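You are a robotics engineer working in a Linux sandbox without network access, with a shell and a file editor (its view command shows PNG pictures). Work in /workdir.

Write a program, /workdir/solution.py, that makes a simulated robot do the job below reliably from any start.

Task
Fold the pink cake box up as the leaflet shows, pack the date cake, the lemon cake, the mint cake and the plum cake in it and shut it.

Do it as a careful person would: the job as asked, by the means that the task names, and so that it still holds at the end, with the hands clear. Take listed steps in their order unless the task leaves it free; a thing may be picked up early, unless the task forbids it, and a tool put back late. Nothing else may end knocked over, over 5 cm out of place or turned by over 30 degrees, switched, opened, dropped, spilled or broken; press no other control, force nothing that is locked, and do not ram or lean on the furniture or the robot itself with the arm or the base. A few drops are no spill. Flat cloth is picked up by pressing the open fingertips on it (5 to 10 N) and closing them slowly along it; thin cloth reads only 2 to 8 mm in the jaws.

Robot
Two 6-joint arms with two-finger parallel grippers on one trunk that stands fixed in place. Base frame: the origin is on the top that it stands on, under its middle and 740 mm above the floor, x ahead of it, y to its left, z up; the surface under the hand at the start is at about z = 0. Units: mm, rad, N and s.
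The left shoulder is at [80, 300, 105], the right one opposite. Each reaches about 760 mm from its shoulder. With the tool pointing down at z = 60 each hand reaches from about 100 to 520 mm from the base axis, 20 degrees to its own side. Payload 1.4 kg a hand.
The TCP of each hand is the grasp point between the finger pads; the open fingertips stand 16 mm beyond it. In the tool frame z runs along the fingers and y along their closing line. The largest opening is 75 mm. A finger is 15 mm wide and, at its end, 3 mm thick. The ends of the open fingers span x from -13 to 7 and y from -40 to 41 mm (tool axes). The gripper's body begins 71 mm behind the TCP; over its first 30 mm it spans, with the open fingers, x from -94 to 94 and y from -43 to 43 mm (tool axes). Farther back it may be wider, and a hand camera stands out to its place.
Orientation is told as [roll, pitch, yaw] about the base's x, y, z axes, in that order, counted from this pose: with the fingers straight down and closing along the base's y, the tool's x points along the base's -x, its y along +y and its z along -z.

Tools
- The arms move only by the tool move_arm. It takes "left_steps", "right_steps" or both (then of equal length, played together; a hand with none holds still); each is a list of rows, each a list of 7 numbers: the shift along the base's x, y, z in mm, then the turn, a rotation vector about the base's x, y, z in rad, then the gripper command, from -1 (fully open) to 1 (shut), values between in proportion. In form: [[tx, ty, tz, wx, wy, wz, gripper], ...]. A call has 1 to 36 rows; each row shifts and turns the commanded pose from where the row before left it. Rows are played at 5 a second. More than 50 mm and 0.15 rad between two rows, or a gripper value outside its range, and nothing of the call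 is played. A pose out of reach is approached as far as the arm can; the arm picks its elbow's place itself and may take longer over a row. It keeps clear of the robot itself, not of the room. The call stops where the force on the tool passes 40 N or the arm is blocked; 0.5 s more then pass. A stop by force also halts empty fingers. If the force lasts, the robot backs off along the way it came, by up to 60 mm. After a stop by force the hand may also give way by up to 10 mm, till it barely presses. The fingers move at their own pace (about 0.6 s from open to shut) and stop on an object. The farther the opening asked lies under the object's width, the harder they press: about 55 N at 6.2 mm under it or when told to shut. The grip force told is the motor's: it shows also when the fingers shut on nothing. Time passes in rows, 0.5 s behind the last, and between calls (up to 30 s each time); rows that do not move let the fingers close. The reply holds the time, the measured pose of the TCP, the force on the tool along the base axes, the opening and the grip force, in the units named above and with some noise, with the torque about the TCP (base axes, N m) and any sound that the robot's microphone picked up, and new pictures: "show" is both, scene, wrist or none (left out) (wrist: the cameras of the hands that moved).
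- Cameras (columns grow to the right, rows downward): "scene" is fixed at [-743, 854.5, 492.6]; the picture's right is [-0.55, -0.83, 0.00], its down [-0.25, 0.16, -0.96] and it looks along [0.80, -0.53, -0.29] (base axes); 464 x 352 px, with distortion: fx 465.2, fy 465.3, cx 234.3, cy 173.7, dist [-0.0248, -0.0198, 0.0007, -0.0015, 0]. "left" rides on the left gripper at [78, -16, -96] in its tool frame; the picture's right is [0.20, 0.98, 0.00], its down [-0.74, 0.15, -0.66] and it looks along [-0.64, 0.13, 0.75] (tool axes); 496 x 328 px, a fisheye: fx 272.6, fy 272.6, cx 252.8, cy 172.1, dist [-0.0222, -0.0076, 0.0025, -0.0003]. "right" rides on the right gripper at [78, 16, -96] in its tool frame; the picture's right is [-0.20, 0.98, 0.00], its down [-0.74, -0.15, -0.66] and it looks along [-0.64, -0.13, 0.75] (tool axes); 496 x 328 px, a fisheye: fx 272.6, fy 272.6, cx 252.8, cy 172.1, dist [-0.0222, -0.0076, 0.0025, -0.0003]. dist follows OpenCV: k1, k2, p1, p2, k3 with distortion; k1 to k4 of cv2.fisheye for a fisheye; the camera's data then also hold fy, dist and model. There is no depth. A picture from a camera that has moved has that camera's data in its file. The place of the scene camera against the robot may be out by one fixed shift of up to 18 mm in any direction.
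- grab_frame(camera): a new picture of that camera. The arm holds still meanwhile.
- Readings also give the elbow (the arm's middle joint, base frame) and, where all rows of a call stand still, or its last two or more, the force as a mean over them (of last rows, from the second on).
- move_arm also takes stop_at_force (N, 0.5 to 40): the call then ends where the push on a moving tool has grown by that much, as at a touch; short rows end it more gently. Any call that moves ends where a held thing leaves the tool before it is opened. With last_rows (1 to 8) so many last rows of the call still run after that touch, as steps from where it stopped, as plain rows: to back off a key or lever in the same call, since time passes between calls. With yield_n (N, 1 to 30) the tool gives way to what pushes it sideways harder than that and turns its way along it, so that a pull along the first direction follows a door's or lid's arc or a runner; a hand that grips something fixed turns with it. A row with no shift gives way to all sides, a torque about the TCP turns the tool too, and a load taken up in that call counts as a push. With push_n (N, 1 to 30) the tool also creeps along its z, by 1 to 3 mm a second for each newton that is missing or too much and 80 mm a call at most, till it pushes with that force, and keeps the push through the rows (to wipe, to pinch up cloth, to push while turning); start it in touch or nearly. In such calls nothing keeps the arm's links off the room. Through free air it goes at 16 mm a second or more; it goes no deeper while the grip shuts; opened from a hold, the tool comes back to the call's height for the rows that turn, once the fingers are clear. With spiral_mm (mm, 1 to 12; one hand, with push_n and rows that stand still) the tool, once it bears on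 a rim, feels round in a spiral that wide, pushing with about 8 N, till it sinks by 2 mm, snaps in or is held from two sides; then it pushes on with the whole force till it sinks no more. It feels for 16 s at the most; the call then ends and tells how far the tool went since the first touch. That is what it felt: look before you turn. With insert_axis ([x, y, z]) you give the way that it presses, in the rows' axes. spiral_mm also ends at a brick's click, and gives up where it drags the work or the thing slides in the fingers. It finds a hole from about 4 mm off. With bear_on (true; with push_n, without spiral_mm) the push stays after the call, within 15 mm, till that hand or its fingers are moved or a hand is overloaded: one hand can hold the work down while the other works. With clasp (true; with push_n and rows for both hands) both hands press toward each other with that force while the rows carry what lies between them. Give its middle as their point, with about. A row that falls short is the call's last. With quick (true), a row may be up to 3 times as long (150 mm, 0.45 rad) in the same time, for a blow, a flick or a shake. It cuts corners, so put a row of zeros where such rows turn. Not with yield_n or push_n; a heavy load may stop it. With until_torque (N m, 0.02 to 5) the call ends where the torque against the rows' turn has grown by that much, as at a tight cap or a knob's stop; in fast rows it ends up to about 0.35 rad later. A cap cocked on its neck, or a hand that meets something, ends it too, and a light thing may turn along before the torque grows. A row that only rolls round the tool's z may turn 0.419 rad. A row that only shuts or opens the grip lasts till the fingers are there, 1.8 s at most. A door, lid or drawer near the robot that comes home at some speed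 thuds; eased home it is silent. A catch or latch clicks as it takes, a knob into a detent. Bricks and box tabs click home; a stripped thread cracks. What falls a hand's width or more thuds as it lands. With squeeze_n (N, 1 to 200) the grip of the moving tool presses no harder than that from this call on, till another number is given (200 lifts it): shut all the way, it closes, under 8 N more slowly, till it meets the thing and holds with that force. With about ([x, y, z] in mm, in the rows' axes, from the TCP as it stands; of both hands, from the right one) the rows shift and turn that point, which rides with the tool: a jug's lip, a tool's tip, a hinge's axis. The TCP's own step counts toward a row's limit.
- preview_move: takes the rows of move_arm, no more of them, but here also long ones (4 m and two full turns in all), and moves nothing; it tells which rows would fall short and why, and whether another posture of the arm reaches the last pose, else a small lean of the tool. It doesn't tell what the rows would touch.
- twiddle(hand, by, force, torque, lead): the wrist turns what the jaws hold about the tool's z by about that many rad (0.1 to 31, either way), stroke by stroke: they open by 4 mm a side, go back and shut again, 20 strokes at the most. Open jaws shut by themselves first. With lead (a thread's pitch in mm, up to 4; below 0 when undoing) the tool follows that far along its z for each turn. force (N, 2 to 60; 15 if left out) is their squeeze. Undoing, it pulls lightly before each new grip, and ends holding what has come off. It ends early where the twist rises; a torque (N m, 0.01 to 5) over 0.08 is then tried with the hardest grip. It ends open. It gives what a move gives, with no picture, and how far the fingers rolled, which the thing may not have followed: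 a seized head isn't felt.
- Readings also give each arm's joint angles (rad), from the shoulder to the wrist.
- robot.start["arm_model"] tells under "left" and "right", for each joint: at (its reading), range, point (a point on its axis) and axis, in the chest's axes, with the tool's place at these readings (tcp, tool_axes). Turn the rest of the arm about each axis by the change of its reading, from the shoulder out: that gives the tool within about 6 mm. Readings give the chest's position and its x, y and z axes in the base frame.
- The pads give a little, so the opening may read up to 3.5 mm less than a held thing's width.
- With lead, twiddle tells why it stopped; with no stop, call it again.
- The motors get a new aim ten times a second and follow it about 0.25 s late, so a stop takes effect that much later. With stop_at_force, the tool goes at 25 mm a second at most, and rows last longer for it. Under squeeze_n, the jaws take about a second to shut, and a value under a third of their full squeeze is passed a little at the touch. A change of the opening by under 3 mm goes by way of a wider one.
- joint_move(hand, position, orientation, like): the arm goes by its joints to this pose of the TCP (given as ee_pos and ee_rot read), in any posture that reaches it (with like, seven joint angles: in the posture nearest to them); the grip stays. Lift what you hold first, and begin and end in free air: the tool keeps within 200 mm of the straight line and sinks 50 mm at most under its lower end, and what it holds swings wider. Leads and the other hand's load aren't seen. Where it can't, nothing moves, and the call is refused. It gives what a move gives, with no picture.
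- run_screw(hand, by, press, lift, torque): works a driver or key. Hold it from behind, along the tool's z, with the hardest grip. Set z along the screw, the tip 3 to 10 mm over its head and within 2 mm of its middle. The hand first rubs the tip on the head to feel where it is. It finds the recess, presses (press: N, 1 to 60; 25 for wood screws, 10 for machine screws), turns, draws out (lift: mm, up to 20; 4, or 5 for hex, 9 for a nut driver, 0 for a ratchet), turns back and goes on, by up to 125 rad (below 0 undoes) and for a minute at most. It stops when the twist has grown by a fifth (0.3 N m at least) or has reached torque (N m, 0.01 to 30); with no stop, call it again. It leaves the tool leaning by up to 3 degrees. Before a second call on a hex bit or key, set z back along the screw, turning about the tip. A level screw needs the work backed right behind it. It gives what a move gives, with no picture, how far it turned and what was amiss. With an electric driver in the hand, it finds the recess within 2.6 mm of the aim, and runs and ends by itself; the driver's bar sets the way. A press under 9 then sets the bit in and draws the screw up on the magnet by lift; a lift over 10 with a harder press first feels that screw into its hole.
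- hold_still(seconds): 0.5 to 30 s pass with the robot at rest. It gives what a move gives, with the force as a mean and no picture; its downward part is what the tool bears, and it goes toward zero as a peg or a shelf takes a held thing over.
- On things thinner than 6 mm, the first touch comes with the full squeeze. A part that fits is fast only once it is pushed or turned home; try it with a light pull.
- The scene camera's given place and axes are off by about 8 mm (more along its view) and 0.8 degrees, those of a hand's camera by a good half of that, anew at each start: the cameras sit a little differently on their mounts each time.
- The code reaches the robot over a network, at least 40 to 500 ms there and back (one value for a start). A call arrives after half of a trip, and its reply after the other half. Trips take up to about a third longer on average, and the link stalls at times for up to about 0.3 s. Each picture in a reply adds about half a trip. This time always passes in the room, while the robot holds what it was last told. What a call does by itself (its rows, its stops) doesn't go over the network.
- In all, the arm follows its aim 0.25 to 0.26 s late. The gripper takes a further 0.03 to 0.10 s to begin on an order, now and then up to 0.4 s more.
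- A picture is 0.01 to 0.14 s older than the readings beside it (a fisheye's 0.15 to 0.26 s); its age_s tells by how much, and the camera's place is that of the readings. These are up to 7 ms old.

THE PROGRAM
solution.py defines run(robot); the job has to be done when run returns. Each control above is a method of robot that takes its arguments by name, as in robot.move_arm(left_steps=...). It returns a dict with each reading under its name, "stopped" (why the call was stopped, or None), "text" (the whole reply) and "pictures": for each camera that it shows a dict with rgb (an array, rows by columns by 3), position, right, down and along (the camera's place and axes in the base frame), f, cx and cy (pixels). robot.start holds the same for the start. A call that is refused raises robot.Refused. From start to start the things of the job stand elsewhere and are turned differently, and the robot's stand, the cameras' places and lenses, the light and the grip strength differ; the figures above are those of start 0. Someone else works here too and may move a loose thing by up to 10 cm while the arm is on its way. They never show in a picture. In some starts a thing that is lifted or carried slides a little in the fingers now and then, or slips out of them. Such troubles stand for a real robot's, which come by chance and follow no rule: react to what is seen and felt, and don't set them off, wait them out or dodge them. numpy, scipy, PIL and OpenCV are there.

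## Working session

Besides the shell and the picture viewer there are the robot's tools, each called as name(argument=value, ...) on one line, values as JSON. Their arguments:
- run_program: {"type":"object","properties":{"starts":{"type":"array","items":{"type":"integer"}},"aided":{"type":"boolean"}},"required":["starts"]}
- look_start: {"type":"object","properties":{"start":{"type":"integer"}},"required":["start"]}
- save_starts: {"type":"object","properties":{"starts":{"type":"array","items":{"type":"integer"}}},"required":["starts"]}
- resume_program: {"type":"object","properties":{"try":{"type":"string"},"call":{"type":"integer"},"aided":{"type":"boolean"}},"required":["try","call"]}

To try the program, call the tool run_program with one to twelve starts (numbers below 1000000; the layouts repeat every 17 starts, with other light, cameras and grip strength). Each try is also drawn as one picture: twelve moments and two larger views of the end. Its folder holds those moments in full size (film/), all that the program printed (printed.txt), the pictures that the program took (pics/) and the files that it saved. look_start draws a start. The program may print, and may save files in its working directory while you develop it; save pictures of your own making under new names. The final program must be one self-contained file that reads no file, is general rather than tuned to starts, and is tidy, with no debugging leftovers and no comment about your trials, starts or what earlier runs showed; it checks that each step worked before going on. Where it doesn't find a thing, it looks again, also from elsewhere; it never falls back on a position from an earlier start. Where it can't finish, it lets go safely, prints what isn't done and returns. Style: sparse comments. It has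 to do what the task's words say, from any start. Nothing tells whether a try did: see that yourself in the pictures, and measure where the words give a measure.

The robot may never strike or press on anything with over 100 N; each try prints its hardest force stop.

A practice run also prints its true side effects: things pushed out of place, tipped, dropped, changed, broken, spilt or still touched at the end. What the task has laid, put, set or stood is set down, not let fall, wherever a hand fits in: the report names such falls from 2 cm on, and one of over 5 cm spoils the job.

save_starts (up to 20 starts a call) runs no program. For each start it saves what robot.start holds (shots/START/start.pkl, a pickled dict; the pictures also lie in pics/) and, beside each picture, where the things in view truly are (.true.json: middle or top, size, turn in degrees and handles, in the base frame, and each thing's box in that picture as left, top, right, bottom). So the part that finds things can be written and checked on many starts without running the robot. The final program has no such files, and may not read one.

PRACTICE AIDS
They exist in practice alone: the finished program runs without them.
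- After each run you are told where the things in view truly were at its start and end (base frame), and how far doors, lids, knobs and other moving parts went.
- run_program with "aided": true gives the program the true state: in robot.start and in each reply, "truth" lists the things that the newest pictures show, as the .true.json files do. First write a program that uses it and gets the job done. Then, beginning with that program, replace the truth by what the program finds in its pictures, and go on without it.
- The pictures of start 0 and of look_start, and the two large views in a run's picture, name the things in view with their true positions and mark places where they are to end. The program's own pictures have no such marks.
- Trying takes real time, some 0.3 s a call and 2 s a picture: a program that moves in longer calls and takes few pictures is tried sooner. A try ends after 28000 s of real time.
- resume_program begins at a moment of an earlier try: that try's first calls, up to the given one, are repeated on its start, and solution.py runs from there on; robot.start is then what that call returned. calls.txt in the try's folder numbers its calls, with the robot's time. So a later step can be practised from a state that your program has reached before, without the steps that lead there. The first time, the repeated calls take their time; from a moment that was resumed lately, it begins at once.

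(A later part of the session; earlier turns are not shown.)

```bash
cd /workdir && cat src/hands.py src/arms.py src/dev.py
```

```text
class Hands:
    """Both arms at the table: getting about, holding the box down and sliding it to where a task can be done."""

    def __init__(self, robot):
        self.robot, self.rng, self.belief = robot, np.random.default_rng(0), Belief()
        self.arms = {side: Arm(robot, side, self.belief) for side in SIGN}
        for side, arm in self.arms.items():
            arm.other = self.arms[OTHER[side]]
        self.room = self.holding = None
        self.setbacks = 0

    @property
    def B(self):
        return self.belief.box(self.belief.x)[0]

    @property
    def angles(self):
        return self.belief.box(self.belief.x)[1]

    def sight(self, arm, q, view=None):
        balls = np.vstack([np.c_[spheres(arm.other.side, arm.other.q, arm.other.opening), RADII], STAND_BALLS])
        balls[:, :3] = apply(inv(forward(arm.side, q + self.belief.offsets(arm.side))[0] @ arm.seat), balls[:, :3])
        return Sight(view or arm.view, arm.side, q, arm.seat, arm.opening, balls)

    def snap(self, arm):
        time.sleep(0.5)
        arm.view = View(self.robot.grab_frame(camera=arm.side)['pictures'][arm.side])
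        return self.sight(arm, arm.bent(arm.view.T @ inv(arm.mount)))

    def outlooks(self, arm, target, heights=(65, 190)):
        """Free postures in which the hand's camera sees the target past the fingers, the nearest first."""
        spots = self.rng.uniform((-280, -280, heights[0]), (280, 280, heights[1]), (150, 40, 3)) + target * (1, 1, 0)
        T = np.concatenate([pointing(arm.side, p, *self.rng.uniform((-20, -30, -105), (45, 30, 105))) for p in spots])
        q, reach = inverse(arm.side, T)
        C = T @ arm.seat
        u, v = arm.view.pixels(dot(np.swapaxes(C[:, :3, :3], 1, 2), (target - C[:, :3, 3])[:, None])).T
        q = q[(reach > 0.1) & (np.abs(u / arm.view.w - 0.5) < 0.3) & (np.abs(v / arm.view.h - 0.25) < 0.13)]
        q = q[self.clearance(arm.side, q, arm.opening) > 25]
        return q[np.argsort(norm((q - arm.q) * JOINT_SWEEP))]

    def look_at(self, arm, target):
        """Brings a camera over a point, with no panel in between."""
        q = self.outlooks(arm, target)[:150]
        if not len(q):
            raise Trouble(f'the {arm.side} hand finds no place to look from')
        rays = (forward(arm.side, q)[0] @ arm.seat)[:, :3, 3] - target
        line = apply(inv(self.B), target + np.linspace(0.1, 1, 25)[:, None, None] * rays)
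        hidden = from_panels(line, self.angles, raised_panels(self.angles)).min(0) < 12
        cost = 500 * hidden + 2 * norm(rays[:, :2]) + norm(rays) + norm((q - arm.q) * JOINT_SWEEP) / 3
        self.travel(arm, q[cost.argmin()], WIDE)

    def see(self, arm, *names):
        """Looks until the box's place and the named creases are known; returns whether the hand had to move for it."""
        for attempt in range(6):
            sight = self.snap(arm)
            if self.belief.update(sight) < FOUND:
                self.belief.stir(min(6 * 2.5 ** attempt, 40), creases=3 * attempt)
                if attempt:
                    places = seeds(self.B[:3, 3], 140, 20, heading(self.B) / DEG + np.arange(-36, 37, 12))
                    self.belief.suspect(locate('box', [sight], self.belief, places, (15, 15, 0, 0.1))[0])
            elif self.belief.haze(sight, names) < 1 + attempt / 3:
                self.belief.suspects.clear()
                return attempt > 0
            name = max(names, key=self.belief.doubt, default='base')
            postures = self.outlooks(arm, apply(self.B @ panel_frames(self.angles)[name], vec(*np.mean(PANELS[name][3], 0), 0)))[:30]
            if len(postures):
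                cost = [self.belief.promise(self.sight(arm, q - self.belief.offsets(arm.side)), names) for q in postures]
                self.travel(arm, postures[np.argmin(cost + norm((postures - arm.q) * JOINT_SWEEP) / 1500)], arm.at['opening'])
        raise Trouble('the box is not seen plainly')

    def gaps(self, side, q, opening, avoid=None):
        P, other = spheres(side, q, opening), self.arms[OTHER[side]]
        P[..., :FINGERS, 2] -= 10 * self.arms[side].laden
        avoid = spheres(other.side, other.q, other.opening)[None] if avoid is None else avoid
        box = (from_panels(apply(inv(self.B), P), self.angles, raised_panels(self.angles)) - RADII).min(-1)
        tucked = norm((P[..., :-10, :] - FOOT[side])[..., :2]).min(-1) - 20
        return np.stack([*self.room.gaps(P), np.minimum(box + 5, 99), tucked, *(between_arms(P, a) for a in avoid)], -1)

    def clearance(self, side, q, opening, avoid=None):
        return self.gaps(side, q, opening, avoid).min(-1)

    def travel(self, arm, q, opening):
        for attempt in range(4):
            route, lack = find_route(lambda q: self.gaps(arm.side, q, max(opening, arm.opening)), arm.q, q, self.rng)
            try:
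                if lack < 6 + 3 * attempt:
                    return arm.swing(route, opening)
            except Barred:
                arm.regain()
        raise Trouble(f'the {arm.side} arm finds no free route')

    def approach(self, arm, way):
        w = way.points[0]
        q = inverse(arm.side, tool_pose(w))[0]
        if norm((q - arm.q) * JOINT_SWEEP) > 20:
            self.travel(arm, q, 0 if w['shut'] else w['opening'])

    def park(self, arm, avoid=None):
        spots = [FOOT[arm.side] + (r * np.cos(az), r * np.sin(az), z) for az in np.arange(-2.2, 2.3, 0.2) for r in (170, 240, 330) for z in (-15, 30)]
        q, reach = inverse(arm.side, np.concatenate([pointing(arm.side, np.array(spots), 10, 0, roll) for roll in (0, 80, -80)]))
        q = q[reach > 0.05]
        worth = 20 * np.minimum(self.clearance(arm.side, q, arm.opening, avoid), 45) - norm((q - arm.q) * JOINT_SWEEP)
        self.travel(arm, q[worth.argmax()], arm.at['opening'])

    def clear_for(self, side, way):
        """Takes the other arm out of the way."""
        arm = self.arms[OTHER[side]]
        q = np.vstack([inverse(side, way.keys().poses())[0], self.arms[side].q])
        avoid = spheres(side, np.vstack([q, (q[0] + q[-1]) / 2]), WIDE)
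        if min(between_arms(spheres(arm.side, arm.q, arm.opening), a) for a in avoid) < 40:
            self.park(arm, avoid)

    def retreat(self, arm, opening, height=63):
        """Takes the load off a hand and draws it up, slanting away from whatever is near."""
        tip, start = arm.tip(arm.at['finger']), Way(points=[arm.at])
        slants = [vec(0, 0, 0)] + [r * arc(a)[0][[1, 2, 0]] for r in (20, 45) for a in range(0, 360, 45)]
        ways = [start[:].to(force=0.7 * arm.at['force'] * Z).to().to(opening=opening, shut=False).to(tip + slant + max(height - tip[2], 10) * Z, speed=30)[1:] for slant in slants]
        q, reach = inverse(arm.side, np.array([way.poses()[-1] for way in ways]))
        worth = np.minimum(np.minimum(self.clearance(arm.side, q, opening), 200 * reach), 25) - norm(np.array(slants)) / 5
        for k in np.argsort(-worth)[:4]:
            try:
                return arm.follow(ways[k])
            except Trouble:
                ways = [way[-1:] for way in ways]

    def insist(self, arm, way, **options):
        """Follows a way to its end, although card that yields in the jaws counts as lost and stops both arms."""
        press = Way(points=[arm.other.at])
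        for _ in range(8):
            try:
                return arm.follow(way, **options)
            except Slip:
                way = arm.rest
                if self.holding:
                    arm.other.follow(press)

    def let_go(self):
        if self.holding:
            arm, self.holding = self.holding, None
            self.retreat(arm, 0)

    def hold(self, arm, T, press):
        tip = apply(T, TIP)
        way = Way(T[:3, :3]).to(tip + 60 * Z).to(tip + 8 * Z).to(tip, -2 * Z).to(force=press * Z).to(force=self.B[:3, :3] @ press)
        self.clear_for(arm.side, way)
        self.approach(arm, way)
        self.holding = arm
        try:
            arm.follow(way)
        except Barred:
            if arm.force[2] > 0.8 * press[2]:
                raise

    def arrange(self, task):
        """A plan for the task; the box is first slid to another place if it cannot be done where it lies."""
        self.let_go()
        for way in task.ways:
            way.cost += self.rng.uniform(0, 2 * min(self.setbacks, 4))
        for attempt in range(5):
            plan = plan_at(self.room, self.B, task)
            if plan.score >= 9 - 3 * attempt:
                return plan
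            better = plan_elsewhere(self.room, self.B, task, self.rng, self.angles)
            if better.score > plan.score + 3:
                move = plan_slide(self.room, self.B, better.B, self.angles)
                arm = self.arms[move.side]
                self.clear_for(arm.side, move.way)
                self.approach(arm, move.way)
                arm.follow(move.way)
                self.belief.stir(9, move.B, 2)
                self.see(arm)
            elif plan.way:
                return plan
        raise Trouble('no place was found where both hands reach the box')

    def begin(self, task):
        """Brings both hands into place for a task; returns the working arm and the style of its way."""
        for _ in range(4):
            plan = self.arrange(task)
            arm, way = self.arms[plan.side], plan.way.placed(self.B)
            if plan.hold is None:
                self.clear_for(plan.side, way)
            else:
                self.hold(arm.other, plan.hold, task.press)
            self.approach(arm, way)
            self.belief.stir(3)
            if self.see(arm):
                self.approach(arm, plan.way.placed(self.B))
            if norm(apply(self.B, task.points) - apply(plan.B, task.points)).max() < 18:
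                return arm, plan.way.style
        raise Trouble('the box does not stay in place')


TIP = vec(1.3, 0, 16)
WIDE = 75.0


class Trouble(Exception):
    """A step did not go as planned."""


class Slip(Trouble):
    """The jaws have lost what they held."""


class Barred(Trouble):
    """The robot has held an arm back from itself."""


class Way:
    """Waypoints of a fingertip (finger 1 or -1 along the tool's y, 0 for the middle), each with the force it is to exert."""

    def __init__(self, R=None, opening=0.0, finger=0, points=()):
        self.points, self.cost, self.style = list(points), 0.0, None
        self.last = self.points[-1] if self.points else dict(R=R, opening=opening, finger=finger, shut=False, speed=30.0)

    def __getitem__(self, part):
        return Way(points=self.points[part])

    def offered(self, style, cost=0.0):
        self.style, self.cost = style, cost
        return self

    def keys(self):
        """The few waypoints that stand for all of them."""
        spots = np.array([np.r_[apply(tool_pose(w), -80 * Z), w['p'], 3 * w['force']] for w in self.points])
        chosen, gaps = [0], norm(spots - spots[0])
        while gaps.max() > 28:
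            chosen.append(gaps.argmax())
            gaps = np.minimum(gaps, norm(spots - spots[chosen[-1]]))
        return Way(points=[self.points[i] for i in sorted(chosen)])

    def to(self, p=None, force=(0, 0, 0), **changes):
        self.last = dict(self.last, force=vec(*force), **changes)
        if p is not None:
            self.last['p'] = vec(*p)
        self.points.append(self.last)
        return self

    def placed(self, T, extra=0.0):
        R = T[:3, :3]
        return Way(points=[dict(w, p=apply(T, w['p']), R=R @ w['R'], force=R @ w['force'] + extra) for w in self.points])

    def poses(self):
        return np.array([tool_pose(w) for w in self.points])

    def openings(self):
        return np.array([w['opening'] for w in self.points])


def joined(*ways):
    return Way(points=[w for way in ways for w in way.points])


def tool_pose(w):
    return pose(w['p'] - w['R'] @ (TIP + Y * w['finger'] * w['opening'] / 2), w['R'])


def waypoint(T, opening, finger=0):
    return Way(T[:3, :3], opening, finger).to(apply(T, TIP + Y * finger * opening / 2)).last


def row_between(A, B):
    return np.r_[B[:3, 3] - A[:3, 3], rotvec(B[:3, :3] @ A[:3, :3].T)]


class Arm:
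    """One soft arm: keeps track of its commanded pose and leads it so that the fingertip goes where it should."""

    def __init__(self, robot, side, belief):
        self.robot, self.side, self.belief, self.reply = robot, side, belief, robot.start
        self.other, self.asked, self.view = None, self.opening, View(robot.start['pictures'][side])
        self.laden, self.clicks = False, 0
        self.seat = self.mount = inv(self.read) @ self.view.T
        self.forget()

    def forget(self):
        self.command, self.lead = self.read, np.zeros(6)
        self.at = waypoint(self.T, self.opening)

    @property
    def read(self):
        return read_pose(self.reply, self.side)

    def bent(self, read):
        """The joint angles at a pose as read, with the bending that the motors do not sense."""
        q = inverse(self.side, read)[0]
        return q + sag(self.side, q) - UNREAD_GIVE * (inverse(self.side, self.command)[0] - q)

    @property
    def q(self):
        return self.bent(self.read) + self.belief.offsets(self.side)

    @property
    def T(self):
        return forward(self.side, self.q)[0]

    @property
    def opening(self):
        return self.reply[self.side + '_opening']

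    @property
    def force(self):
        return -vec(*self.reply[self.side + '_ft_force'])

    @property
    def miss(self):
        return self.tip(self.at['finger']) - self.at['p']

    def tip(self, finger=0):
        return apply(self.T, TIP + Y * finger * self.opening / 2)

    def follow(self, way, **options):
        fine = []
        for index, w in enumerate(way.points):
            a = dict(waypoint(tool_pose(self.at), self.at['opening'], w['finger']), force=self.at['force'])
            turn = rotvec(w['R'] @ a['R'].T)
            n = int(max(norm(w['p'] - a['p']) / w['speed'], norm(turn) / 0.13, norm(w['force'] - a['force']) / 6,
                        abs(w['opening'] - a['opening']) / 20)) + 1
            s, drop = 0, max(a['p'][2] - w['p'][2], 1e-3)
            while s < 0.999:
                gentle = max(3.5, 0.5 * (a['p'][2] - s * drop - 10))
                s = min(s + 1 / n, s + gentle / drop, 1)
                fine.append(dict(w, index=index, R=rot(s * turn) @ a['R'], **{k: a[k] + s * (w[k] - a[k]) for k in ('p', 'opening', 'force')}))
            self.at = w
        q = inverse(self.side, np.array([tool_pose(w) for w in fine]))[0]
        J = jacobian(self.side, q, np.array([w['p'] for w in fine]))[..., :3]
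        load = dot(J, np.array([w['force'] for w in fine])[:, None]) / STIFFNESS
        try:
            self.play(q, load, [0 if w['shut'] else w['opening'] for w in fine], **options)
        finally:
            self.rest = way[fine[self.reached]['index']:]

    def settle(self):
        """Adds to the force until the fingertip stands where it should; returns what was added."""
        before = self.at['force']
        for _ in range(3):
            if norm(self.miss) < 2.5:
                break
            J = jacobian(self.side, self.q, self.at['p'])[:, :3]
            more = np.linalg.solve(J.T @ (J / STIFFNESS[:, None]), -self.miss)
            self.follow(Way(points=[dict(self.at, force=self.at['force'] + more * min(1, 4 / norm(more)))]))
        return self.at['force'] - before

    def swing(self, postures, opening, **options):
        """Straight in joint space through the postures."""
        q = [inverse(self.side, tool_pose(self.at))[0], *postures]
        self.at = waypoint(forward(self.side, q[-1])[0], opening)
        self.play(np.array(q[1:]), np.zeros((len(postures), 6)), [opening] * len(postures), **options)
        self.regain()

    def play(self, postures, loads, openings, **options):
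        rows, commands, ends = [], [self.command], []
        before, aim = self.q, inverse(self.side, self.command)[0]
        for q, load, opening in zip(postures, loads, openings):
            self.lead = np.clip(self.lead + (q - before) * 3, -FRICTION_LAG, FRICTION_LAG)
            goal = q - self.belief.offsets(self.side) - sag(self.side, q) + (1 + UNREAD_GIVE) * load + self.lead
            goal = np.clip(goal, Q_LO + 0.01, Q_HI - 0.01)
            goal[2] = max(goal[2], 0.36)
            if self.laden or abs(opening - self.asked) > 3.3 or opening in (0, WIDE):
                self.asked = 0 if self.laden else opening
            n = 1
            while True:
                chain = [commands[-1], *forward(self.side, np.linspace(aim, goal, n + 1)[1:])[0]]
                steps = np.array([row_between(A, B) for A, B in zip(chain, chain[1:])])
                excess = max(norm(steps[:, :3]).max() / 46, norm(steps[:, 3:]).max() / 0.147)
                if excess <= 1:
                    break
                n = max(n + 1, int(n * excess))
            rows += [[*map(float, step), float(np.clip(1 - 2 * self.asked / WIDE, -1, 1))] for step in steps]
            commands += chain[1:]
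            before, aim, self.reached = q, goal, len(ends)
            ends.append(len(rows))
        for i in range(0, len(rows), 36):
            start = self.read
            self.reply = self.robot.move_arm(**{self.side + '_steps': rows[i:i + 36]}, **options)
            refusal = re.search(r'row (\d+): (the arm would meet[^;]*); short by ([\d.]+) mm', self.reply['text'])
            self.other.reply, self.clicks = self.reply, self.clicks + self.reply['text'].count('click')
            if self.reply['stopped']:
                row = re.search(r'row (\d+)', self.reply['stopped'])
                self.reached = np.searchsorted(ends, i + int(row[1] if row else 1))
                self.forget()
                self.other.forget()
                raise (Slip if 'left the tool' in self.reply['stopped'] else Trouble)(f'the {self.side} arm was {self.reply["stopped"]}')
            if refusal:
                k, force = i + int(refusal[1]), self.at['force']
                self.forget()
                self.command = blend(commands[k], commands[k - 1], min(float(refusal[3]) / (norm(vec(*rows[k - 1][:3])) + 0.1), 1))
                self.at = dict(self.at, force=force)
                raise Barred(f'on the {self.side}, {refusal[2]}')
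            self.track(commands[i], commands[min(i + 36, len(rows))], start)

    def track(self, first, last, start):
        """The robot may have dropped a loaded command before the call; the motors' torque tells."""
        wrench = np.r_[self.force, -1000 * vec(*self.reply[self.side + '_moment'])]
        q = inverse(self.side, self.read)[0]
        felt = forward(self.side, q + jacobian(self.side, q) @ wrench / STIFFNESS)[0][:3, 3]
        dropped = pose(last[:3, 3] - first[:3, 3] + start[:3, 3], last[:3, :3] @ first[:3, :3].T @ start[:3, :3])
        self.command = dropped if norm(felt - last[:3, 3]) > 25 + norm(felt - dropped[:3, 3]) else last

    def regain(self):
        """In free air the readings tell where the command lies."""
        self.command = forward(self.side, inverse(self.side, self.read)[0] + self.lead)[0]

import pickle, glob, os, traceback
np.set_printoptions(precision=1, suppress=True, linewidth=170)
PARTS = {'right side': 'side+', 'left side': 'side-', 'right front ear': 'fear+', 'left front ear': 'fear-', 'right back ear': 'bear+', 'left back ear': 'bear-', 'front wall': 'front', 'wall top': 'top', 'inner wall': 'inner', 'back wall': 'back', 'lid': 'lid', 'right lid wing': 'wing+', 'left lid wing': 'wing-', 'lid flap': 'tuck'}

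def xyh(B): return '(%.0f,%.0f,%.0f)' % (B[0, 3], B[1, 3], heading(B) / DEG)

class Spy:
    """wraps the robot: logs calls, keeps the truth"""
    def __init__(s, robot):
        s.robot = robot; s.start = robot.start
        if s.start.get('time', 1) > 0: s.start = dict(s.start if 'left_ee_pos' in s.start else robot.hold_still(seconds=0.5), pictures=pickle.load(open('/workdir/shots/1/start.pkl', 'rb'))['pictures'], truth=[])
        s.extra = int('left_ee_pos' not in robot.start); s.Refused = robot.Refused
        s.quiet = False; s.n = 0; s.log = []; s.known = {}; s.things = {}; s.B = None; s.marks = {}
        s.see(s.start)
    def __getattr__(s, name):
        def call(**kw):
            r = getattr(s.robot, name)(**kw); s.n += 1
            s.log.append(dict(r, n=s.n, call=name, kw=kw))
            extra = [l for l in r['text'].split('\n') if not l.startswith(('right_', 'left_', 'chest', 'time', 'left joints', 'right joints', 'stops so far')) and 'picture' not in l.lower() and not l.startswith(('truth', 'truly'))]
            if extra and name != 'grab_frame': print('   #%d' % s.n, *[e.replace('; the commanded pose is now the measured one', '')[:200] for e in extra][:3])
            if r.get('pictures'): s.see(r)
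            return r
        return call
    def see(s, r):
        o = []; s.fresh = set()
        for t in r.get('truth', []):
            s.things[t['name']] = t
            if t['name'] == 'pink cake box':
                B = flat(*t['centre'][:2], (t['yaw'] - 90) * DEG)
                if s.B is None or xyh(B) != xyh(s.B) or t.get('tilt'): o.insert(0, f"box {xyh(B)}" + (f" tilt {t['tilt']}" if t.get('tilt') else ''))
                s.B = B
            elif 'now' in t:
                k = PARTS.get(t['name'][14:], t['name'])
                if abs(t['now'] - s.known.get(k, 0)) > 0.9: o.append(f"{k}:{t['now']:.0f}")
                s.known[k] = t['now']; s.fresh.add(k)
        if o and not s.quiet: print('   #%d truth' % s.n, ', '.join(o))

class Dev(Job):
    def __init__(s, robot):
        s.spy = Spy(robot)
        Job.__init__(s, s.spy)
        s.L, s.R = s.arms['left'], s.arms['right']
        globals()['D'] = s
    known = property(lambda s: s.spy.known)
    def peek(s, *cams):
        for c in cams: s.spy.grab_frame(camera=getattr(c, 'side', c))
    def snap(s, arm):
        s.spy.quiet = True; sight = Job.snap(s, arm); s.spy.quiet = False
        sight.entry = s.spy.log[-1]
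        sight.entry['keep'] = dict(tag='', side=arm.side, q=sight.q, seat=arm.seat, mount=arm.mount, range=sight.range, view=sight.view.__dict__, offsets=s.belief.offsets(arm.side), things=dict(s.spy.things), known=dict(s.known), B=s.spy.B)
        return sight
    names = ()
    def see(s, arm, *names):
        s.names = names
        try: return Job.see(s, arm, *names)
        finally: s.names = ()
    def report(s, sight, share):
        b = s.belief; a = s.angles; names = s.names; T = s.spy.B
        if T is None: return print('   #%d see %s %.2f h%.1f' % (s.spy.n, sight.side[0], share, b.haze(sight, names)), xyh(s.B), *['%s %.0f~%.0f' % (k, a[k], b.doubt(k)) for k in names])
        D = inv(T) @ s.B
        print('   #%d see %s %.2f h%.1f' % (s.spy.n, sight.side[0], share, b.haze(sight, names)), xyh(T), 'd(%.0f,%.0f,%.1f)' % (*D[:2, 3], heading(D) / DEG),
              *['%s %.0f(%+.0f~%.0f)' % (k, s.known.get(k, 0), a[k] - s.known.get(k, 0), b.doubt(k)) + '?' * (k not in s.spy.fresh) for k in NAMES[1:] if k in names or k in s.spy.fresh and abs(a[k] - s.known[k]) > 7])
    def arrange(s, task):
        t = time.process_time(); plan = Job.arrange(s, task); s.note('  plan ' + traceback.extract_stack()[-3].name + ' %.0fs' % (time.process_time() - t), plan); return plan
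    def achieve(s, step, name):
        def logged(s, name):
            s.mark(s.spy.n)
            try: done = step(s, name)
            except Trouble as e: print('  TROUBLE #%d' % s.spy.n, str(e)[:90], [f.name for f in traceback.extract_tb(e.__traceback__)][1:]); raise
            print('DONE' if done else ' again', step.__name__, name, '#%d' % s.spy.n, 't%.0f cpu%.0f' % (s.L.reply['time'], time.process_time()), {k: round(v) for k, v in (s.known or s.angles).items() if abs(v) > 1.5 and not (k in TRAY and abs(v - 90) < 4)} if done else ''); return done
        Job.achieve(s, logged, name)
    def recover(s, name):
        try: Job.recover(s, name)
        except Trouble as e: print('  TROUBLE in recover #%d' % s.spy.n, str(e)[:90]); raise
    def note_cake(s, name, C):
        t = s.spy.things.get(name + ' cake'); Job.note_cake(s, name, C)
        print('   #%d cake' % s.spy.n, name, xyh(C), 'z%.0f' % C[2, 3], 'in' + xyh(s.packed[name]) if name in s.packed else '', *(['true', vec(*t['centre']) - 11 * Z, t['yaw'], t.get('tilt') or ''] if t else []))
    def carry(s, name, side, place, pick, drop):
        print('  carry', name, side, xyh(inv(s.B) @ place), 'tilt %.0f' % (np.arccos(-pick[2, 2]) / DEG)); Job.carry(s, name, side, place, pick, drop)
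    def pull(s, plan): s.note('  pull', plan); Job.pull(s, plan)
    def note(s, tag, plan):
        print(tag, xyh(plan.B), plan.side, *['z%s x%s' % (v[:3, 2], v[:3, 0]) if isinstance(v, np.ndarray) and v.ndim == 2 else '%.0f' % v if isinstance(v, float) else v for v in (plan.way.style if isinstance(plan.way.style, tuple) else [plan.way.style])], round(plan.score), '' if plan.hold is None else 'hold %s' % apply(inv(plan.B) @ plan.hold, TIP)[:2].round())
    def mark(s, tag):
        own = {k: v for k, v in s.__dict__.items() if k not in ('robot', 'spy', 'arms', 'L', 'R', 'holding', 'belief', 'steps')}
        s.spy.marks[tag] = pickle.dumps(dict(n=s.spy.n, known=dict(s.known), things=dict(s.spy.things), B=s.spy.B, holding=s.holding and s.holding.side, belief=s.belief.__dict__, own=dict(own, room={k: v for k, v in s.room.__dict__.items() if k != 'belief'}), left=len(s.steps),
                                arms={h: {k: v for k, v in a.__dict__.items() if k not in ('robot', 'other', 'belief', 'view', 'rest')} for h, a in s.arms.items()}))
    def resume(s, run, tag):
        m = pickle.loads(pickle.load(open(f'/workdir/runs/{run}/marks.pkl', 'rb'))[tag])
        s.spy.n, s.spy.known, s.spy.things, s.spy.B = m['n'] + s.spy.extra, m['known'], m['things'], m['B']
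        s.belief.__dict__.update(m['belief']); s.steps = s.steps[-m['left']:]
        for h, a in s.arms.items(): a.__dict__.update(m['arms'][h])
        s.__dict__.update(m['own']); s.room = Room.__new__(Room); s.room.__dict__.update(m['own']['room'], belief=s.belief); s.holding = m['holding'] and s.arms[m['holding']]
    def rep(s, arm, H, tag=''):
        w = arm.at; p = apply(inv(H), arm.tip(w['finger']))
        print('   #%d' % s.spy.n, tag, 'tip', p, 'err', p - apply(inv(H), w['p']), 'F', (H[:3, :3].T @ arm.force).round(), 'o', arm.opening, 'g', arm.reply[arm.side + '_grip_force'])
    def stepwise(s, arm, way, H, cuts=None, cams=None):
        cuts = range(1, len(way.points)) if cuts is None else cuts
        for i, j in zip([0, *cuts], [*cuts, None]):
            s.insist(arm, way[i:j].placed(H))
            s.rep(arm, H); s.peek(*(cams or [arm]))

_update, _stir = Belief.update, Belief.stir
def _logged_update(b, sight):
    prior = pickle.dumps(b.__dict__); share = _update(b, sight)
    if b is D.belief and hasattr(sight, 'entry'):
        sight.entry['keep'].update(prior=prior, post=pickle.dumps(b.__dict__), share=share, names=D.names); D.report(sight, share)
    return share
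def _logged_stir(b, shift, B=None, creases=0.0):
    if B is not None and shift: print('  slide', xyh(b.box(b.x)[0]), '->', xyh(B))
    _stir(b, shift, B, creases)
Belief.update, Belief.stir = _logged_update, _logged_stir

def run(robot):
    d = Dev(robot)
    try: main(d)
    except Exception: print('END', traceback.format_exc()[-700:])
    finally:
        pickle.dump(d.spy.log, open('log.pkl', 'wb')); pickle.dump(d.spy.marks, open('marks.pkl', 'wb')); print(' ' * 3000)
```

```bash
cd /workdir && cat src/plan.py src/cakes.py src/room.py src/box.py
```

```text
class Task:
    """A piece of work on the box: ways for the working hand to choose from, and spots where the other may hold it down."""

    def __init__(self, ways, states, spots=None, press=(0, 0, -12), spot_costs=0.0):
        self.ways, self.states, self.spots, self.press, self.spot_costs = ways, states, spots, vec(*press), spot_costs
        self.holds, self.sides, self.keep_free = None, SIGN, []
        self.points = np.unique(np.vstack([rim_points(angles) for angles in states]), axis=0)

    def room_at(self, room, B):
        p = apply(B, self.points[self.points[:, 2] > 20])
        return np.min([room.for_box(B, self.points), *(norm(p - ball[:3]).min(-1) - ball[3] for ball in self.keep_free)], 0)


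def ease(room, side, T, openings, forces, at_cakes=False):
    """How well (mm) an arm gets through rows of poses while it exerts the forces; its spheres, as they stand and as commanded."""
    q, reach = inverse(side, T)
    margin, P = 200 * reach.min(-1), np.zeros(T.shape[:-2] + (2, len(RADII), 3))
    ok = margin > 0
    if ok.any():
        q, T = q[ok], T[ok]
        tips = T[..., :3, 3] + T[..., :3, :3] @ TIP
        J = jacobian(side, q, tips)[..., :3]
        bend = dot(J, np.broadcast_to(forces, ok.shape + tips.shape[1:])[ok][..., None, :]) / STIFFNESS
        real, commanded = spheres(side, q, openings), spheres(side, q + (1 + UNREAD_GIVE) * bend - room.belief.offsets(side), openings)
        P[ok] = np.stack([real, commanded], -3)
        spare = np.minimum(q + bend - Q_LO, Q_HI - q - bend).min(-1)
        margin[ok] = np.min([200 * reach[ok], 200 * spare + 15, 300 * (0.44 - np.hypot(bend[..., 1:4].sum(-1), bend[..., 4])),
                             3 * (98 - norm((J * bend[..., None]).sum(-2))), *room.gaps(real, True)[:-1 if at_cakes else None],
                             (from_body(commanded[..., :-10, :]) - RADII[:-10]).min(-1) - 3,
                             np.where(tips[..., 2] < 10, 25 - room.beyond(tips, room.table), np.inf)], (0, -1))
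    return margin, P


def way_ease(room, side, B, way, at_cakes=False):
    keys = way.keys()
    forces = np.array([w['force'] for w in keys.points])
    return ease(room, side, B[..., None, :, :] @ keys.poses(), keys.openings(), forces @ np.swapaxes(B[..., :3, :3], -1, -2), at_cakes)


def pointing(side, p, tilt, sway=0, roll=0):
    """Tool poses with the fingertip at points p, tilted away from the arm's foot and swayed sideways (degrees)."""
    out = p - FOOT[side]
    R = rot(-tilt * DEG * Y) @ rot(sway * DEG * X) @ rot(roll * DEG * Z) @ DOWN
    T = flat(p[..., 0], p[..., 1], np.arctan2(out[..., 1], out[..., 0])) @ pose(-R @ TIP, R)
    T[..., 2, 3] += p[..., 2]
    return T


HOLDS = [(tilt, sway, roll) for tilt in (14, 27, 38, 0, -12) for sway in (0, 20, -20) for roll in (0, 80, -80)]
ENOUGH = 25.0


def best_hold(room, side, B, task, other):
    """The best pose in which an arm holds the box down beside the other arm's spheres."""
    T = np.concatenate([pointing(side, apply(B, task.spots), *hold) for hold in HOLDS]) if task.holds is None else B @ task.holds
    above = pose(60 * Z) @ T
    margin, P = ease(room, side, np.stack([T, above], 1), 0, vec(B[:3, :3] @ task.press, 0 * Z))
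    ok = margin > 0
    if not ok.any():
        return margin.max(), None
    T, P, lifted, margin = T[ok], P[ok, 0], P[ok, 1, 0], margin[ok]
    margin = np.min([margin, between_arms(P[:, None], other).min((-1, -2)), between_arms(lifted, other[0, 0])], 0)
    local = apply(inv(B), P[:, 0])
    if task.holds is not None:
        return margin.max(), T[margin.argmax()]
    for angles in task.states:
        margin = np.minimum(margin, (from_panels(local, angles, raised_panels(angles)) - RADII).min(-1) + 8)
    awkward = np.concatenate([np.full(len(task.spots), ((tilt - 10) / 10) ** 2 + abs(sway) / 7 + abs(roll) / 50) + task.spot_costs
                              for tilt, sway, roll in HOLDS])[ok]
    best = np.argmax(np.minimum(margin, ENOUGH) - awkward)
    return margin[best], T[best]


def options(room, B, task):
    """For each place of the box, the scores of all (side, way) pairs."""
    clear = task.room_at(room, B) + 8
    scores = np.full((len(B), 2, len(task.ways)), -np.inf)
    for i, side in enumerate(SIGN):
        limit = clear
        if task.spots is not None:
            far = norm((apply(B, task.spots) - FOOT[OTHER[side]])[..., :2])
            limit = np.minimum(clear, np.minimum(610 - far, far - 140).max(-1))
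        ok = (limit > 0) & (side in task.sides)
        for k, way in enumerate(task.ways):
            scores[ok, i, k] = np.minimum(np.minimum(way_ease(room, side, B[ok], way)[0], limit[ok]), ENOUGH) - way.cost
    return scores


class Plan:
    def __init__(self, score=-np.inf, B=None, side=None, way=None, hold=None):
        self.score, self.B, self.side, self.way, self.hold = score, B, side, way, hold


def plan_at(room, B, task, scores=None, floor=-10.0, tries=8):
    scores = options(room, B[None], task)[0] if scores is None else scores
    best = Plan()
    for index in np.argsort(-scores, None)[:tries]:
        score, side, way = scores.flat[index], list(SIGN)[index // len(task.ways)], task.ways[index % len(task.ways)]
        if score <= max(best.score, floor, -way.cost):
            continue
        hold = None
        if task.spots is not None:
            margin, hold = best_hold(room, OTHER[side], B, task, way_ease(room, side, B[None], way)[1][0])
            score = min(score, margin - way.cost) if margin > 0 else -np.inf
        if score > best.score:
            best = Plan(score, B, side, way, hold)
    return best


def places_near(B, rng, turning, n=6000):
    """Other places for the box, the nearest first, and the effort to get there."""
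    shift = rng.normal(size=(n, 3)) * (1, 1, 0.006 * turning) * rng.uniform(15, 130, (n, 1))
    effort = norm(shift[:, :2]) + 200 * np.abs(shift[:, 2])
    shift, pivot = shift[np.argsort(effort)], pose(-80 * X)
    return B @ pivot @ flat(*shift.T) @ inv(pivot), np.sort(effort)


def plan_elsewhere(room, B, task, rng, angles):
    places, effort = places_near(B, rng, max(angles['side+'], angles['side-']) > 55)
    ok = task.room_at(room, places) > 0
    places, toll = places[ok], effort[ok] / 25
    best, worth = Plan(), -np.inf
    for i in range(0, len(places), 120):
        if worth > ENOUGH - 3 - toll[i] - i / 40:
            break
        scores = options(room, places[i:i + 120], task)
        hopes = scores.max((1, 2)) - toll[i:i + 120]
        for k in np.argsort(-hopes)[:5]:
            if hopes[k] > worth and plan_slide(room, B, places[i + k], angles).way:
                plan = plan_at(room, places[i + k], task, scores[k], worth + toll[i + k], 3)
                if plan.score - toll[i + k] > worth:
                    best, worth = plan, plan.score - toll[i + k]
    return best


def slide_path(B0, B1, spot):
    a, b, turn = apply(B0, spot), apply(B1, spot), wrap(heading(B1) - heading(B0))
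    s = np.linspace(0, 1, int(norm(b - a) / 25 + abs(turn) / 0.12) + 2)
    return flat(*(a + s[:, None] * (b - a)).T[:2], heading(B0) + s * turn) @ pose(-spot * (1, 1, 0))


DRAG = 10.0


def drag_holds(B, side, angles):
    """Tool poses in the box's frame from which it can be slid: jaws on a raised side, or else fingertips on a flat panel."""
    grips = [pose(crease(name, along)[:3, 3] + 27 * Z, crease(name)[:3, :3] @ lean(t, flip, pitch)) @ pose(-TIP)
             for name in ('side+', 'side-') if angles[name] > 55
             for along, (t, pitch), flip in product((0, -35, 35), ((4, 0), (4, -20), (4, 20), (4, -38)), (0, 1))]
    if grips:
        return np.array(grips), True
    spots = apply(B, [(x, y, CARD) for x in (40, 0, -40, -180, -216, -255) for y in (0, 35, -35)])
    return inv(B) @ np.concatenate([pointing(side, spots, tilt) for tilt in (14, 27, 0)]), False


def plan_slide(room, B0, B1, angles):
    """An arm and its way to slide the box from one place to another."""
    path, best = slide_path(B0, B1, -40 * X), Plan()
    clear = room.for_box(path, rim_points(angles))
    if clear.min() < min(clear[0], 4) - 2:
        return best
    for side in SIGN:
        local, gripped = drag_holds(path[len(path) // 2], side, angles)
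        T = np.concatenate([path @ local[:, None], pose(60 * Z) @ path[[0, -1]] @ local[:, None]], 1)
        margin, P = ease(room, side, T, 50, -DRAG * Z * (not gripped))
        others = [name for name in raised_panels(angles) if not (gripped and ('side' in name or 'ear' in name and angles[name] < 20))]
        margin = np.minimum(margin, (from_panels(apply(inv(B0), P[:, 0, 0]), angles, others) - RADII).min(-1) + 4)
        scores = np.minimum(margin, ENOUGH) - 10 * (1 + local[:, 2, 2])
        k = scores.argmax()
        if margin[k] > 3 and scores[k] > best.score:
            tips = T[k, :-2, :3, 3] + T[k, :-2, :3, :3] @ TIP
            way = Way(T[k, 0, :3, :3], 50).to(tips[0] + 60 * Z).to(tips[0] + 15 * Z)
            if gripped:
                way.to(tips[0], speed=10).to(opening=12).to(opening=3, shut=True).to().to()
                for tip, R in zip(tips, T[k, :, :3, :3]):
                    way.to(tip + 2 * Z, R=R, speed=12)
                way.to(tips[-1]).to().to(opening=50, shut=False).to()
            else:
                pull = 0.6 * DRAG * unit(tips[-1] - tips[0])
                way.to(tips[0], -DRAG * Z, speed=6)
                for tip, R in zip(tips[1:], T[k, 1:, :3, :3]):
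                    way.to(tip, pull - DRAG * Z, R=R, speed=12)
                way.to(force=pull - DRAG * Z).to(force=-DRAG * Z).to()
            best = Plan(scores[k], B1, side, way.to(tips[-1] + 60 * Z, speed=30))
    return best


def find_route(gaps, start, goal, rng):
    """Postures that lead from start to goal in straight joint moves, as clear of things as can be."""
    def judge(routes):
        s = np.linspace(0, 1, 11)[:, None]
        q = routes[:, :-1, None] + s * (routes[:, 1:, None] - routes[:, :-1, None])
        q = q.reshape(len(routes), -1, 6)
        away = [norm((q - end) * JOINT_SWEEP)[..., None] for end in (start, goal)]
        need = np.minimum(np.minimum(ends[0] + 0.12 * away[0], ends[1] + 0.12 * away[1]) - 3, ENOUGH)
        return np.maximum(need - gaps(q), 0).max((1, 2)), norm(np.diff(routes, axis=1) * JOINT_SWEEP).sum(-1)

    ends = gaps(np.array([start, goal]))
    best = np.linspace(start, goal, 5)
    lack = judge(best[None])[0][0]
    if lack <= 0:
        return [goal], 0
    for spread in 0.25, 0.6, 0.9, 0.4, 0.25, 0.15, 0.08, 0.05:
        noise = rng.normal(size=(70, 5, 6)) * rng.uniform(0, 1, (70, 5, 1)) + rng.normal(size=(70, 1, 6))
        noise[0] = noise[:, 0] = noise[:, -1] = 0
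        routes = best + noise * spread * rng.uniform(0.2, 1, (70, 1, 1)) * (0.5, 0.8, 0.8, 0.8, 0.4, 0.5)
        routes[:, 1:-1] = np.clip(routes[:, 1:-1], ROUTE_LO, ROUTE_HI)
        lacks, lengths = judge(routes)
        k = np.argmin(60 * lacks + lengths)
        best, lack = routes[k], lacks[k]
    return list(best[1:]), lack


JOINT_SWEEP = vec(350, 350, 350, 220, 160, 70)
ROUTE_LO, ROUTE_HI = vec(-2.4, -0.9, 0.55, -0.6, 0.6, -2.0), vec(2.4, 1.6, 2.9, 1.5, 2.55, 2.0)


SLOTS = np.array([pose((sx * (33 + dx) - 2, sy * (33 + dy), CARD)) for sx, sy, dx, dy in product((1, -1), (1, -1), (0, 7), (0, 7))])
TILTS = vec(0, 12, 22, 30, 36, 41, 46, 50)
GRASPS = np.array([[flat(0, 0, k * np.pi / 2) @ pose((np.interp(tilt, (0, 36, 50), (0, 5, 0)), 0, np.interp(tilt, (0, 36, 50), (7, 10, 13))), rot(-tilt * DEG * Y) @ DOWN) @ pose(-TIP)
                    for k in range(4)] for tilt in TILTS])
LIFT = 66 * Z


def nearer_side(p):
    return min(SIGN, key=lambda side: norm(p - FOOT[side]))


def turned_like(C, model):
    """The one of a cake's four like poses that is turned most like the model."""
    return C @ flat(0, 0, np.round((heading(model) - heading(C)) / (np.pi / 2)) * np.pi / 2)


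def best_grasps(room, side, places, others):
    """For each place of a cake and each tilt: how easy the best grasp is, and the tool's pose in it."""
    B, angles = room.belief.box(room.belief.x)
    T = places[:, None, None] @ GRASPS
    margin, P = ease(room, side, np.stack([T, pose(LIFT) @ T], -3), 56, 0 * Z, True)
    ok = margin > 0
    P = P[ok][..., 0, :, :]
    gaps = np.min([from_panels(apply(inv(B), P), angles, raised_panels(angles)), from_cakes(P, others), room.from_board(P)], 0) - RADII
    gaps[..., :FINGERS] += 14
    margin[ok] = np.minimum(np.minimum(margin[ok], gaps.min((-1, -2))), ENOUGH)
    return margin.max(-1), np.take_along_axis(T, margin.argmax(-1)[..., None, None, None], 2)[:, :, 0]


def free_spots(room, side, others):
    """Places on the table where an arm can set a cake down for a new grasp."""
    B, angles = room.belief.box(room.belief.x)
    spots = np.array([flat(*FOOT[side][:2], az) @ pose(r * X) for r in range(280, 601, 25) for az in np.arange(-1.6, 1.6, 25 / r)])
    p = spots[:, :3, 3]
    gaps = [from_panels(apply(inv(B), p), angles, PANELS) - 10, from_cakes(p, others), room.from_board(p), from_body(p),
            from_leaflet(p, room.leaflet), 25 - room.beyond(p, room.table)]
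    return spots[np.min(gaps, 0) > 50]


def plan_carry(room, side, C, places, others, worth):
    """Score, arm, place and the two tool poses with which a cake is best carried to one of the places."""
    if not len(places):
        return -np.inf,
    (here, picks), (there, drops) = (best_grasps(room, side, spots, others) for spots in (C[None], places))
    margin = np.minimum(here, there)
    scores = np.where(margin > 2, np.minimum(margin, 18) - TILTS / 10 + worth[:, None], -np.inf)
    k, tilt = np.unravel_index(scores.argmax(), scores.shape)
    return scores[k, tilt], side, places[k], picks[0, tilt], drops[k, tilt]


def plan_packing(room, C, others):
    """How a cake gets into the box, or else to a place from where it can; None if it cannot be picked up."""
    slots = room.belief.box(room.belief.x)[0] @ SLOTS
    gap = from_cakes(slots[:, :3, 3], others) - CAKE[0]
    slots, worth = slots[gap > 4], (2 * np.minimum(gap, 10) - np.abs(SLOTS[:, :2, 3] + (2, 0)).sum(-1) + 66)[gap > 4]
    plans = [plan_carry(room, side, C, slots, others, worth) for side in SIGN]
    if max(plan[0] for plan in plans) < 4 and len(slots):
        ends = {side: best_grasps(room, side, slots, others)[0].max(0) for side in SIGN}
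        for side in SIGN:
            spots = free_spots(room, side, [C, *others])
            onward = np.max([np.minimum(best_grasps(room, taker, spots, others)[0], ends[taker]).max(-1) for taker in SIGN], 0)
            worth = np.minimum(onward, 20) - 30 - norm(spots[:, :3, 3] - C[:3, 3]) / 100
            plans.append(plan_carry(room, side, C, spots[onward > 6], others, worth[onward > 6]))
    score, *plan = max(plans, key=lambda plan: plan[0])
    return plan if score > -np.inf else None


def pack_task(room, angles):
    """The box has to lie where an arm reaches all its corners, and not in the way to the cakes."""
    side = nearer_side(room.board[:3, 3])
    ways = []
    for tilt, grasps in zip(TILTS[:3], GRASPS):
        for grasp in grasps:
            way = Way(grasp[:3, :3], 60)
            for slot, lift in product(SLOTS[::4], (0, LIFT)):
                way.to(apply(slot @ grasp, TIP) + lift)
            ways.append(way.offered(tilt))
    task = Task(clear_ways(ways, angles, set(PANELS) - set(carried('lid'))), [angles])
    task.sides = side,
    for C in room.cakes.values():
        q, reach = inverse(side, np.array([pointing(side, apply(C, 10 * Z), tilt) for tilt in range(10, 75, 4)]))
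        task.keep_free += list(np.c_[spheres(side, q[np.argmax(reach > 0.08)], WIDE), RADII + 15][FINGERS:])
    return task


def plan_pull(room, C, others):
    """An arm and its way to draw a far cake nearer with the fingertips on its top."""
    side = nearer_side(C[:3, 3])
    top, home = apply(C, CAKE * Z), unit((FOOT[side] - C[:3, 3]) * (1, 1, 0))
    goal = apply(room.board, np.clip(apply(inv(room.board), top + 105 * home), -55, 55))
    best = Plan()
    for tilt, roll in product((40, 50, 58, 64, 70), (0, 40, -40, 80, -80)):
        first, last = (pointing(side, p - 3 * home + 3 * Z, tilt, 0, roll) for p in (top, goal))
        way = Way(first[:3, :3]).to(apply(first, TIP) + 45 * Z).to(apply(first, TIP), speed=8).to(force=-5 * Z).to(force=-5 * Z)
        way.to(apply(last, TIP), 2 * home - 5 * Z, R=last[:3, :3]).to(force=-5 * Z).to().to(apply(last, TIP) + 45 * Z, speed=20)
        margin, P = way_ease(room, side, np.eye(4)[None], way, True)
        score = min(margin[0], 18, (from_cakes(P[0, :, 0], others) - RADII)[:, FINGERS:].min()) - tilt / 10 - abs(roll) / 40
        if score > best.score:
            best = Plan(score, C, side, way.offered((tilt, roll)))
    return best


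# Spheres that cover the hand (x, y, z, radius in the tool's frame; last column: which finger it rides on)
HAND_SPHERES = np.array(
    [(x, f * y, z, r, f) for f in (1, -1) for x, y, z, r in (
        (0, 2, 11, 5), (-7, 3, -1, 11), (-4, 6, -20, 11), (-28, 5, -22, 12), (-4, 9, -44, 14), (-54, 10, -51, 19))]
    + [(x, y, -80, 26, 0) for x in (-12, -72) for y in (-22, 22)]
    + [(-44, 0, -125, 38, 0), (20, 0, -108, 12, 0), (48, 0, -102, 14, 0)], float)
ARM_RADII = vec(34, 34, 36, 49, 42, 32, 32, 42, 42, 43)
RADII = np.r_[HAND_SPHERES[:, 3], 19, ARM_RADII]
FINGERS = 12


def hand_spheres(T, opening, sign=0):
    local = np.vstack([HAND_SPHERES, (78, -16 * sign, -96, 0, 0)])
    local = local[:, :3] + Y * local[:, 4:] * np.asarray(opening, float)[..., None, None] / 2
    return local @ np.swapaxes(T[..., :3, :3], -1, -2) + T[..., None, :3, 3]


def spheres(side, q, opening):
    """Middles of the spheres that cover an arm; the first FINGERS of them are the fingers."""
    T, points, axes = forward(side, q)
    _, shoulder, elbow, wrist, hand, _ = np.moveaxis(points, -2, 0)
    fore = (wrist - elbow) / np.hypot(FORE, FORE_RISE)
    knee = elbow + 60 * fore + 45 * np.cross(fore, axes[..., 1, :])
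    links = ([shoulder + s * (elbow - shoulder) for s in (0.3, 0.52, 0.74, 1)] + [knee + s * (wrist - knee) for s in (0, 0.35, 0.65, 1)]
             + [hand, hand + 68 * SIGN[side] * axes[..., 4, :]])
    return np.concatenate([hand_spheres(T, opening, SIGN[side]), np.stack(links, -2)], -2)


def from_segment(p, a, b):
    s = np.clip(dot(p - a, b - a) / dot(b - a, b - a), 0, 1)
    return norm(p - a - s[..., None] * (b - a))


def from_block(p, low, high):
    d = np.maximum(low - p, p - high)
    return norm(np.maximum(d, 0)) + np.minimum(d.max(-1), 0)


def from_stand(p):
    """Distance from the mast and the arms' feet."""
    parts = [from_segment(p, vec(0, 0, 0), vec(0, 0, 45)) - 46, from_segment(p, vec(0, 0, 60), vec(-230, 0, 700)) - 26]
    return np.min(parts + [from_segment(p, foot * (1, 1, 0), foot) - 46 for foot in FOOT.values()], 0)


STAND_BALLS = np.vstack([np.linspace((0, 0, 0, 46), (0, 0, 40, 40), 3), np.linspace((0, 0, 60, 26), (-115, 0, 380, 26), 10)]
                        + [np.linspace((*foot[:2], 0, 55), (*foot, 50), 3) for foot in FOOT.values()])


def from_body(p):
    """Distance from the zone round the stand that the robot keeps its hands out of."""
    p = np.stack([p[..., 0], np.abs(p[..., 1]), p[..., 2]], -1)
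    return np.min([from_segment(p, vec(0, 0, 0), vec(0, 0, 45)) - 54, from_segment(p, vec(0, 0, 60), vec(-230, 0, 700)) - 36,
                   from_segment(p, vec(60, 300, 0), vec(60, 300, 100)) - 71, from_block(p, vec(-140, 195, 0), vec(94, 405, 43)) - 8], 0)


LEAFLET = vec(210, 96.5, 265)
RIDGE = 48.0


def from_leaflet(p, T):
    x, y, z = np.moveaxis(apply(inv(T), p), -1, 0)
    section, ridge = np.stack([y, z], -1), vec(RIDGE, LEAFLET[2] + 15)
    d = np.minimum(*(from_segment(section, vec(s * LEAFLET[1], 0), ridge) for s in (1, -1)))
    d = np.where(z < np.interp(y, [-LEAFLET[1], RIDGE, LEAFLET[1]], [0, ridge[1], 0]), -d, d)
    d = np.stack([d, np.abs(x) - LEAFLET[0]], -1)
    return norm(np.maximum(d, 0)) + np.minimum(d.max(-1), 0)


def from_panels(p, angles, names):
    """Distance of points in the box's frame from the named panels."""
    frames = panel_frames(angles)
    d = np.full(p.shape[:-1], np.inf)
    for name in names:
        outline = np.array(PANELS[name][3])
        d = np.minimum(d, from_block(apply(inv(frames[name]), p), vec(*outline.min(0), 0), vec(*outline.max(0), CARD)))
    return d


def between_arms(a, b):
    return (norm(a[..., :, None, :] - b[..., None, :, :]) - RADII[:, None] - RADII).min((-1, -2))


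BOARD, CAKE = vec(85, 85, 9), vec(26, 26, 22)
CORNERS = np.array([(1, 1, 0), (-1, 1, 0), (-1, -1, 0), (1, -1, 0)], float)


def from_cakes(p, cakes):
    return np.min([from_block(apply(inv(C), p), -CAKE, CAKE) for C in cakes], 0, initial=np.inf)


class Room:
    """What stands on the table. The table itself is taken to reach only as far as things stand on it."""

    def __init__(self, things, belief, hands):
        self.leaflet, self.board, self.cakes = things['leaflet'], things['board'], {name: things[name] for name in FLAVOURS}
        self.belief, blank = belief, belief.box(belief.x)[0]
        feet = [foot + 55 * CORNERS for foot in (*FOOT.values(), 0 * X)]
        ground = np.vstack([apply(self.leaflet, CORNERS * LEAFLET), apply(self.board, CORNERS * BOARD), apply(blank, CORNERS * 130), *feet])
        self.table, self.air = (ConvexHull(p[:, :2]).equations for p in (ground, np.vstack([ground, apply(blank, CORNERS * 230), hands])))

    @staticmethod
    def beyond(p, edges):
        return (p[..., :2] @ edges[:, :2].T + edges[:, 2]).max(-1)

    def from_board(self, p):
        return from_block(apply(inv(self.board), p), -BOARD, BOARD)

    def from_goods(self, p):
        d = np.full(p.shape[:-1], 50.0)
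        low = p[..., 2] < 100
        d[low] = np.minimum(self.from_board(p[low]), from_cakes(p[low], self.cakes.values()))
        return np.maximum(d, p[..., 2] - BOARD[2] - CAKE[2])

    def gaps(self, P, busy=False):
        """Clearances of an arm's spheres from each kind of thing, the board and its cakes last; busy fingers may touch the table."""
        parts = ((lambda p: from_leaflet(p, self.leaflet) - 10, slice(None)), (lambda p: 55 - self.beyond(p, self.air), slice(None)),
                 (from_body, slice(-10)), (from_stand, slice(-7, None)), (lambda p: p[..., 2], slice(FINGERS * busy, None)), (self.from_goods, slice(-10)))
        return [(distance(P[..., part, :]) - RADII[part]).min(-1) for distance, part in parts]

    def for_box(self, B, points):
        """Least clearance of the box; flat card slides under the stand and may overhang a little."""
        p = apply(B, points)
        d = np.minimum(np.minimum(from_leaflet(p, self.leaflet) - 4, self.from_goods(p)), 70 - self.beyond(p, self.table))
        return np.minimum(d, np.where(points[:, 2] > 5, from_stand(p), np.inf)).min(-1)


CARD = 3.0


def both_ways(half):
    return half + [(x, -y) for x, y in half[::-1]]


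def blank_panels():
    """name: (parent, point on its crease, direction away from the parent, outline), all in the flat blank."""
    panels = {
        'base': (None, (0, 0), (1, 0), both_ways([(-86.5, 81.5), (86.5, 81.5)])),
        'front': ('base', (86.5, 0), (1, 0), both_ways([(86.5, 82.8), (134, 82.8)])),
        'top': ('front', (134, 0), (1, 0), both_ways([(134, 79.5), (141.5, 79.5)])),
        'inner': ('top', (141.5, 0), (1, 0), both_ways([(141.5, 79.5), (185.5, 77)])),
        'back': ('base', (-86.5, 0), (-1, 0), both_ways([(-135, 81.5), (-86.5, 81.5)])),
        'lid': ('back', (-135, 0), (-1, 0), both_ways([(-297, 77.5), (-135, 77.5)])),
        'tuck': ('lid', (-297, 0), (-1, 0), both_ways([(-337, 60), (-297, 71)])),
    }
    for s, mark in (1, '+'), (-1, '-'):
        for name, parent, point, out, outline in (
                ('side', 'base', (0, 81.5), (0, 1), [(-83, 81.5), (-83, 129.5), (83, 129.5), (83, 81.5)]),
                ('fear', 'side' + mark, (83, 106), (1, 0), [(83, 83.5), (83, 128), (125, 128), (141, 118), (141, 83.5)]),
                ('bear', 'side' + mark, (-83, 106), (-1, 0), [(-138, 83.5), (-138, 118), (-122, 128), (-83, 128), (-83, 83.5)]),
                ('wing', 'lid', (-216, 77.5), (0, 1), [(-289, 77.5), (-274, 116), (-184, 116), (-165, 107), (-150, 96), (-142, 85), (-140.5, 77.5)])):
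            panels[name + mark] = (parent, (point[0], s * point[1]), (out[0], s * out[1]), [(x, s * y) for x, y in outline][::s])
    return panels


PANELS = blank_panels()


def panel_frames(angles):
    """Where each panel's points of the flat blank lie in the box's frame; angles in degrees."""
    frames = {None: np.eye(4)}
    for name, (parent, point, out, _) in PANELS.items():
        frames[name] = frames[parent] @ turn_about(vec(*point, CARD / 2), angles.get(name, 0) * DEG * vec(out[1], -out[0], 0))
    return frames


def crease(name, along=0.0):
    """Frame on the table under a crease of the flat blank, y away from the parent panel."""
    _, point, out, _ = PANELS[name]
    R = frame(Z, vec(*out, 0))
    return pose(vec(*point, 0) + along * R[:, 0], R)


def rim_points(angles, step=45):
    frames, points = panel_frames(angles), []
    for name, (*_, outline) in PANELS.items():
        corners = np.array([(x, y, CARD / 2) for x, y in outline])
        for a, b in zip(corners, np.roll(corners, 1, 0)):
            points += list(apply(frames[name], np.linspace(a, b, int(norm(b - a) / step) + 1, endpoint=False)))
    return np.unique(np.round(np.array(points) / 4), axis=0) * 4


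def raised_panels(angles):
    return [name for name, F in panel_frames(angles).items() if F[2, 2] < 0.99 or F[2, 3] > 5]


def carried(name):
    """A panel and all that hang on it."""
    return [name] + [panel for child in PANELS if PANELS[child][0] == name for panel in carried(child)]
```

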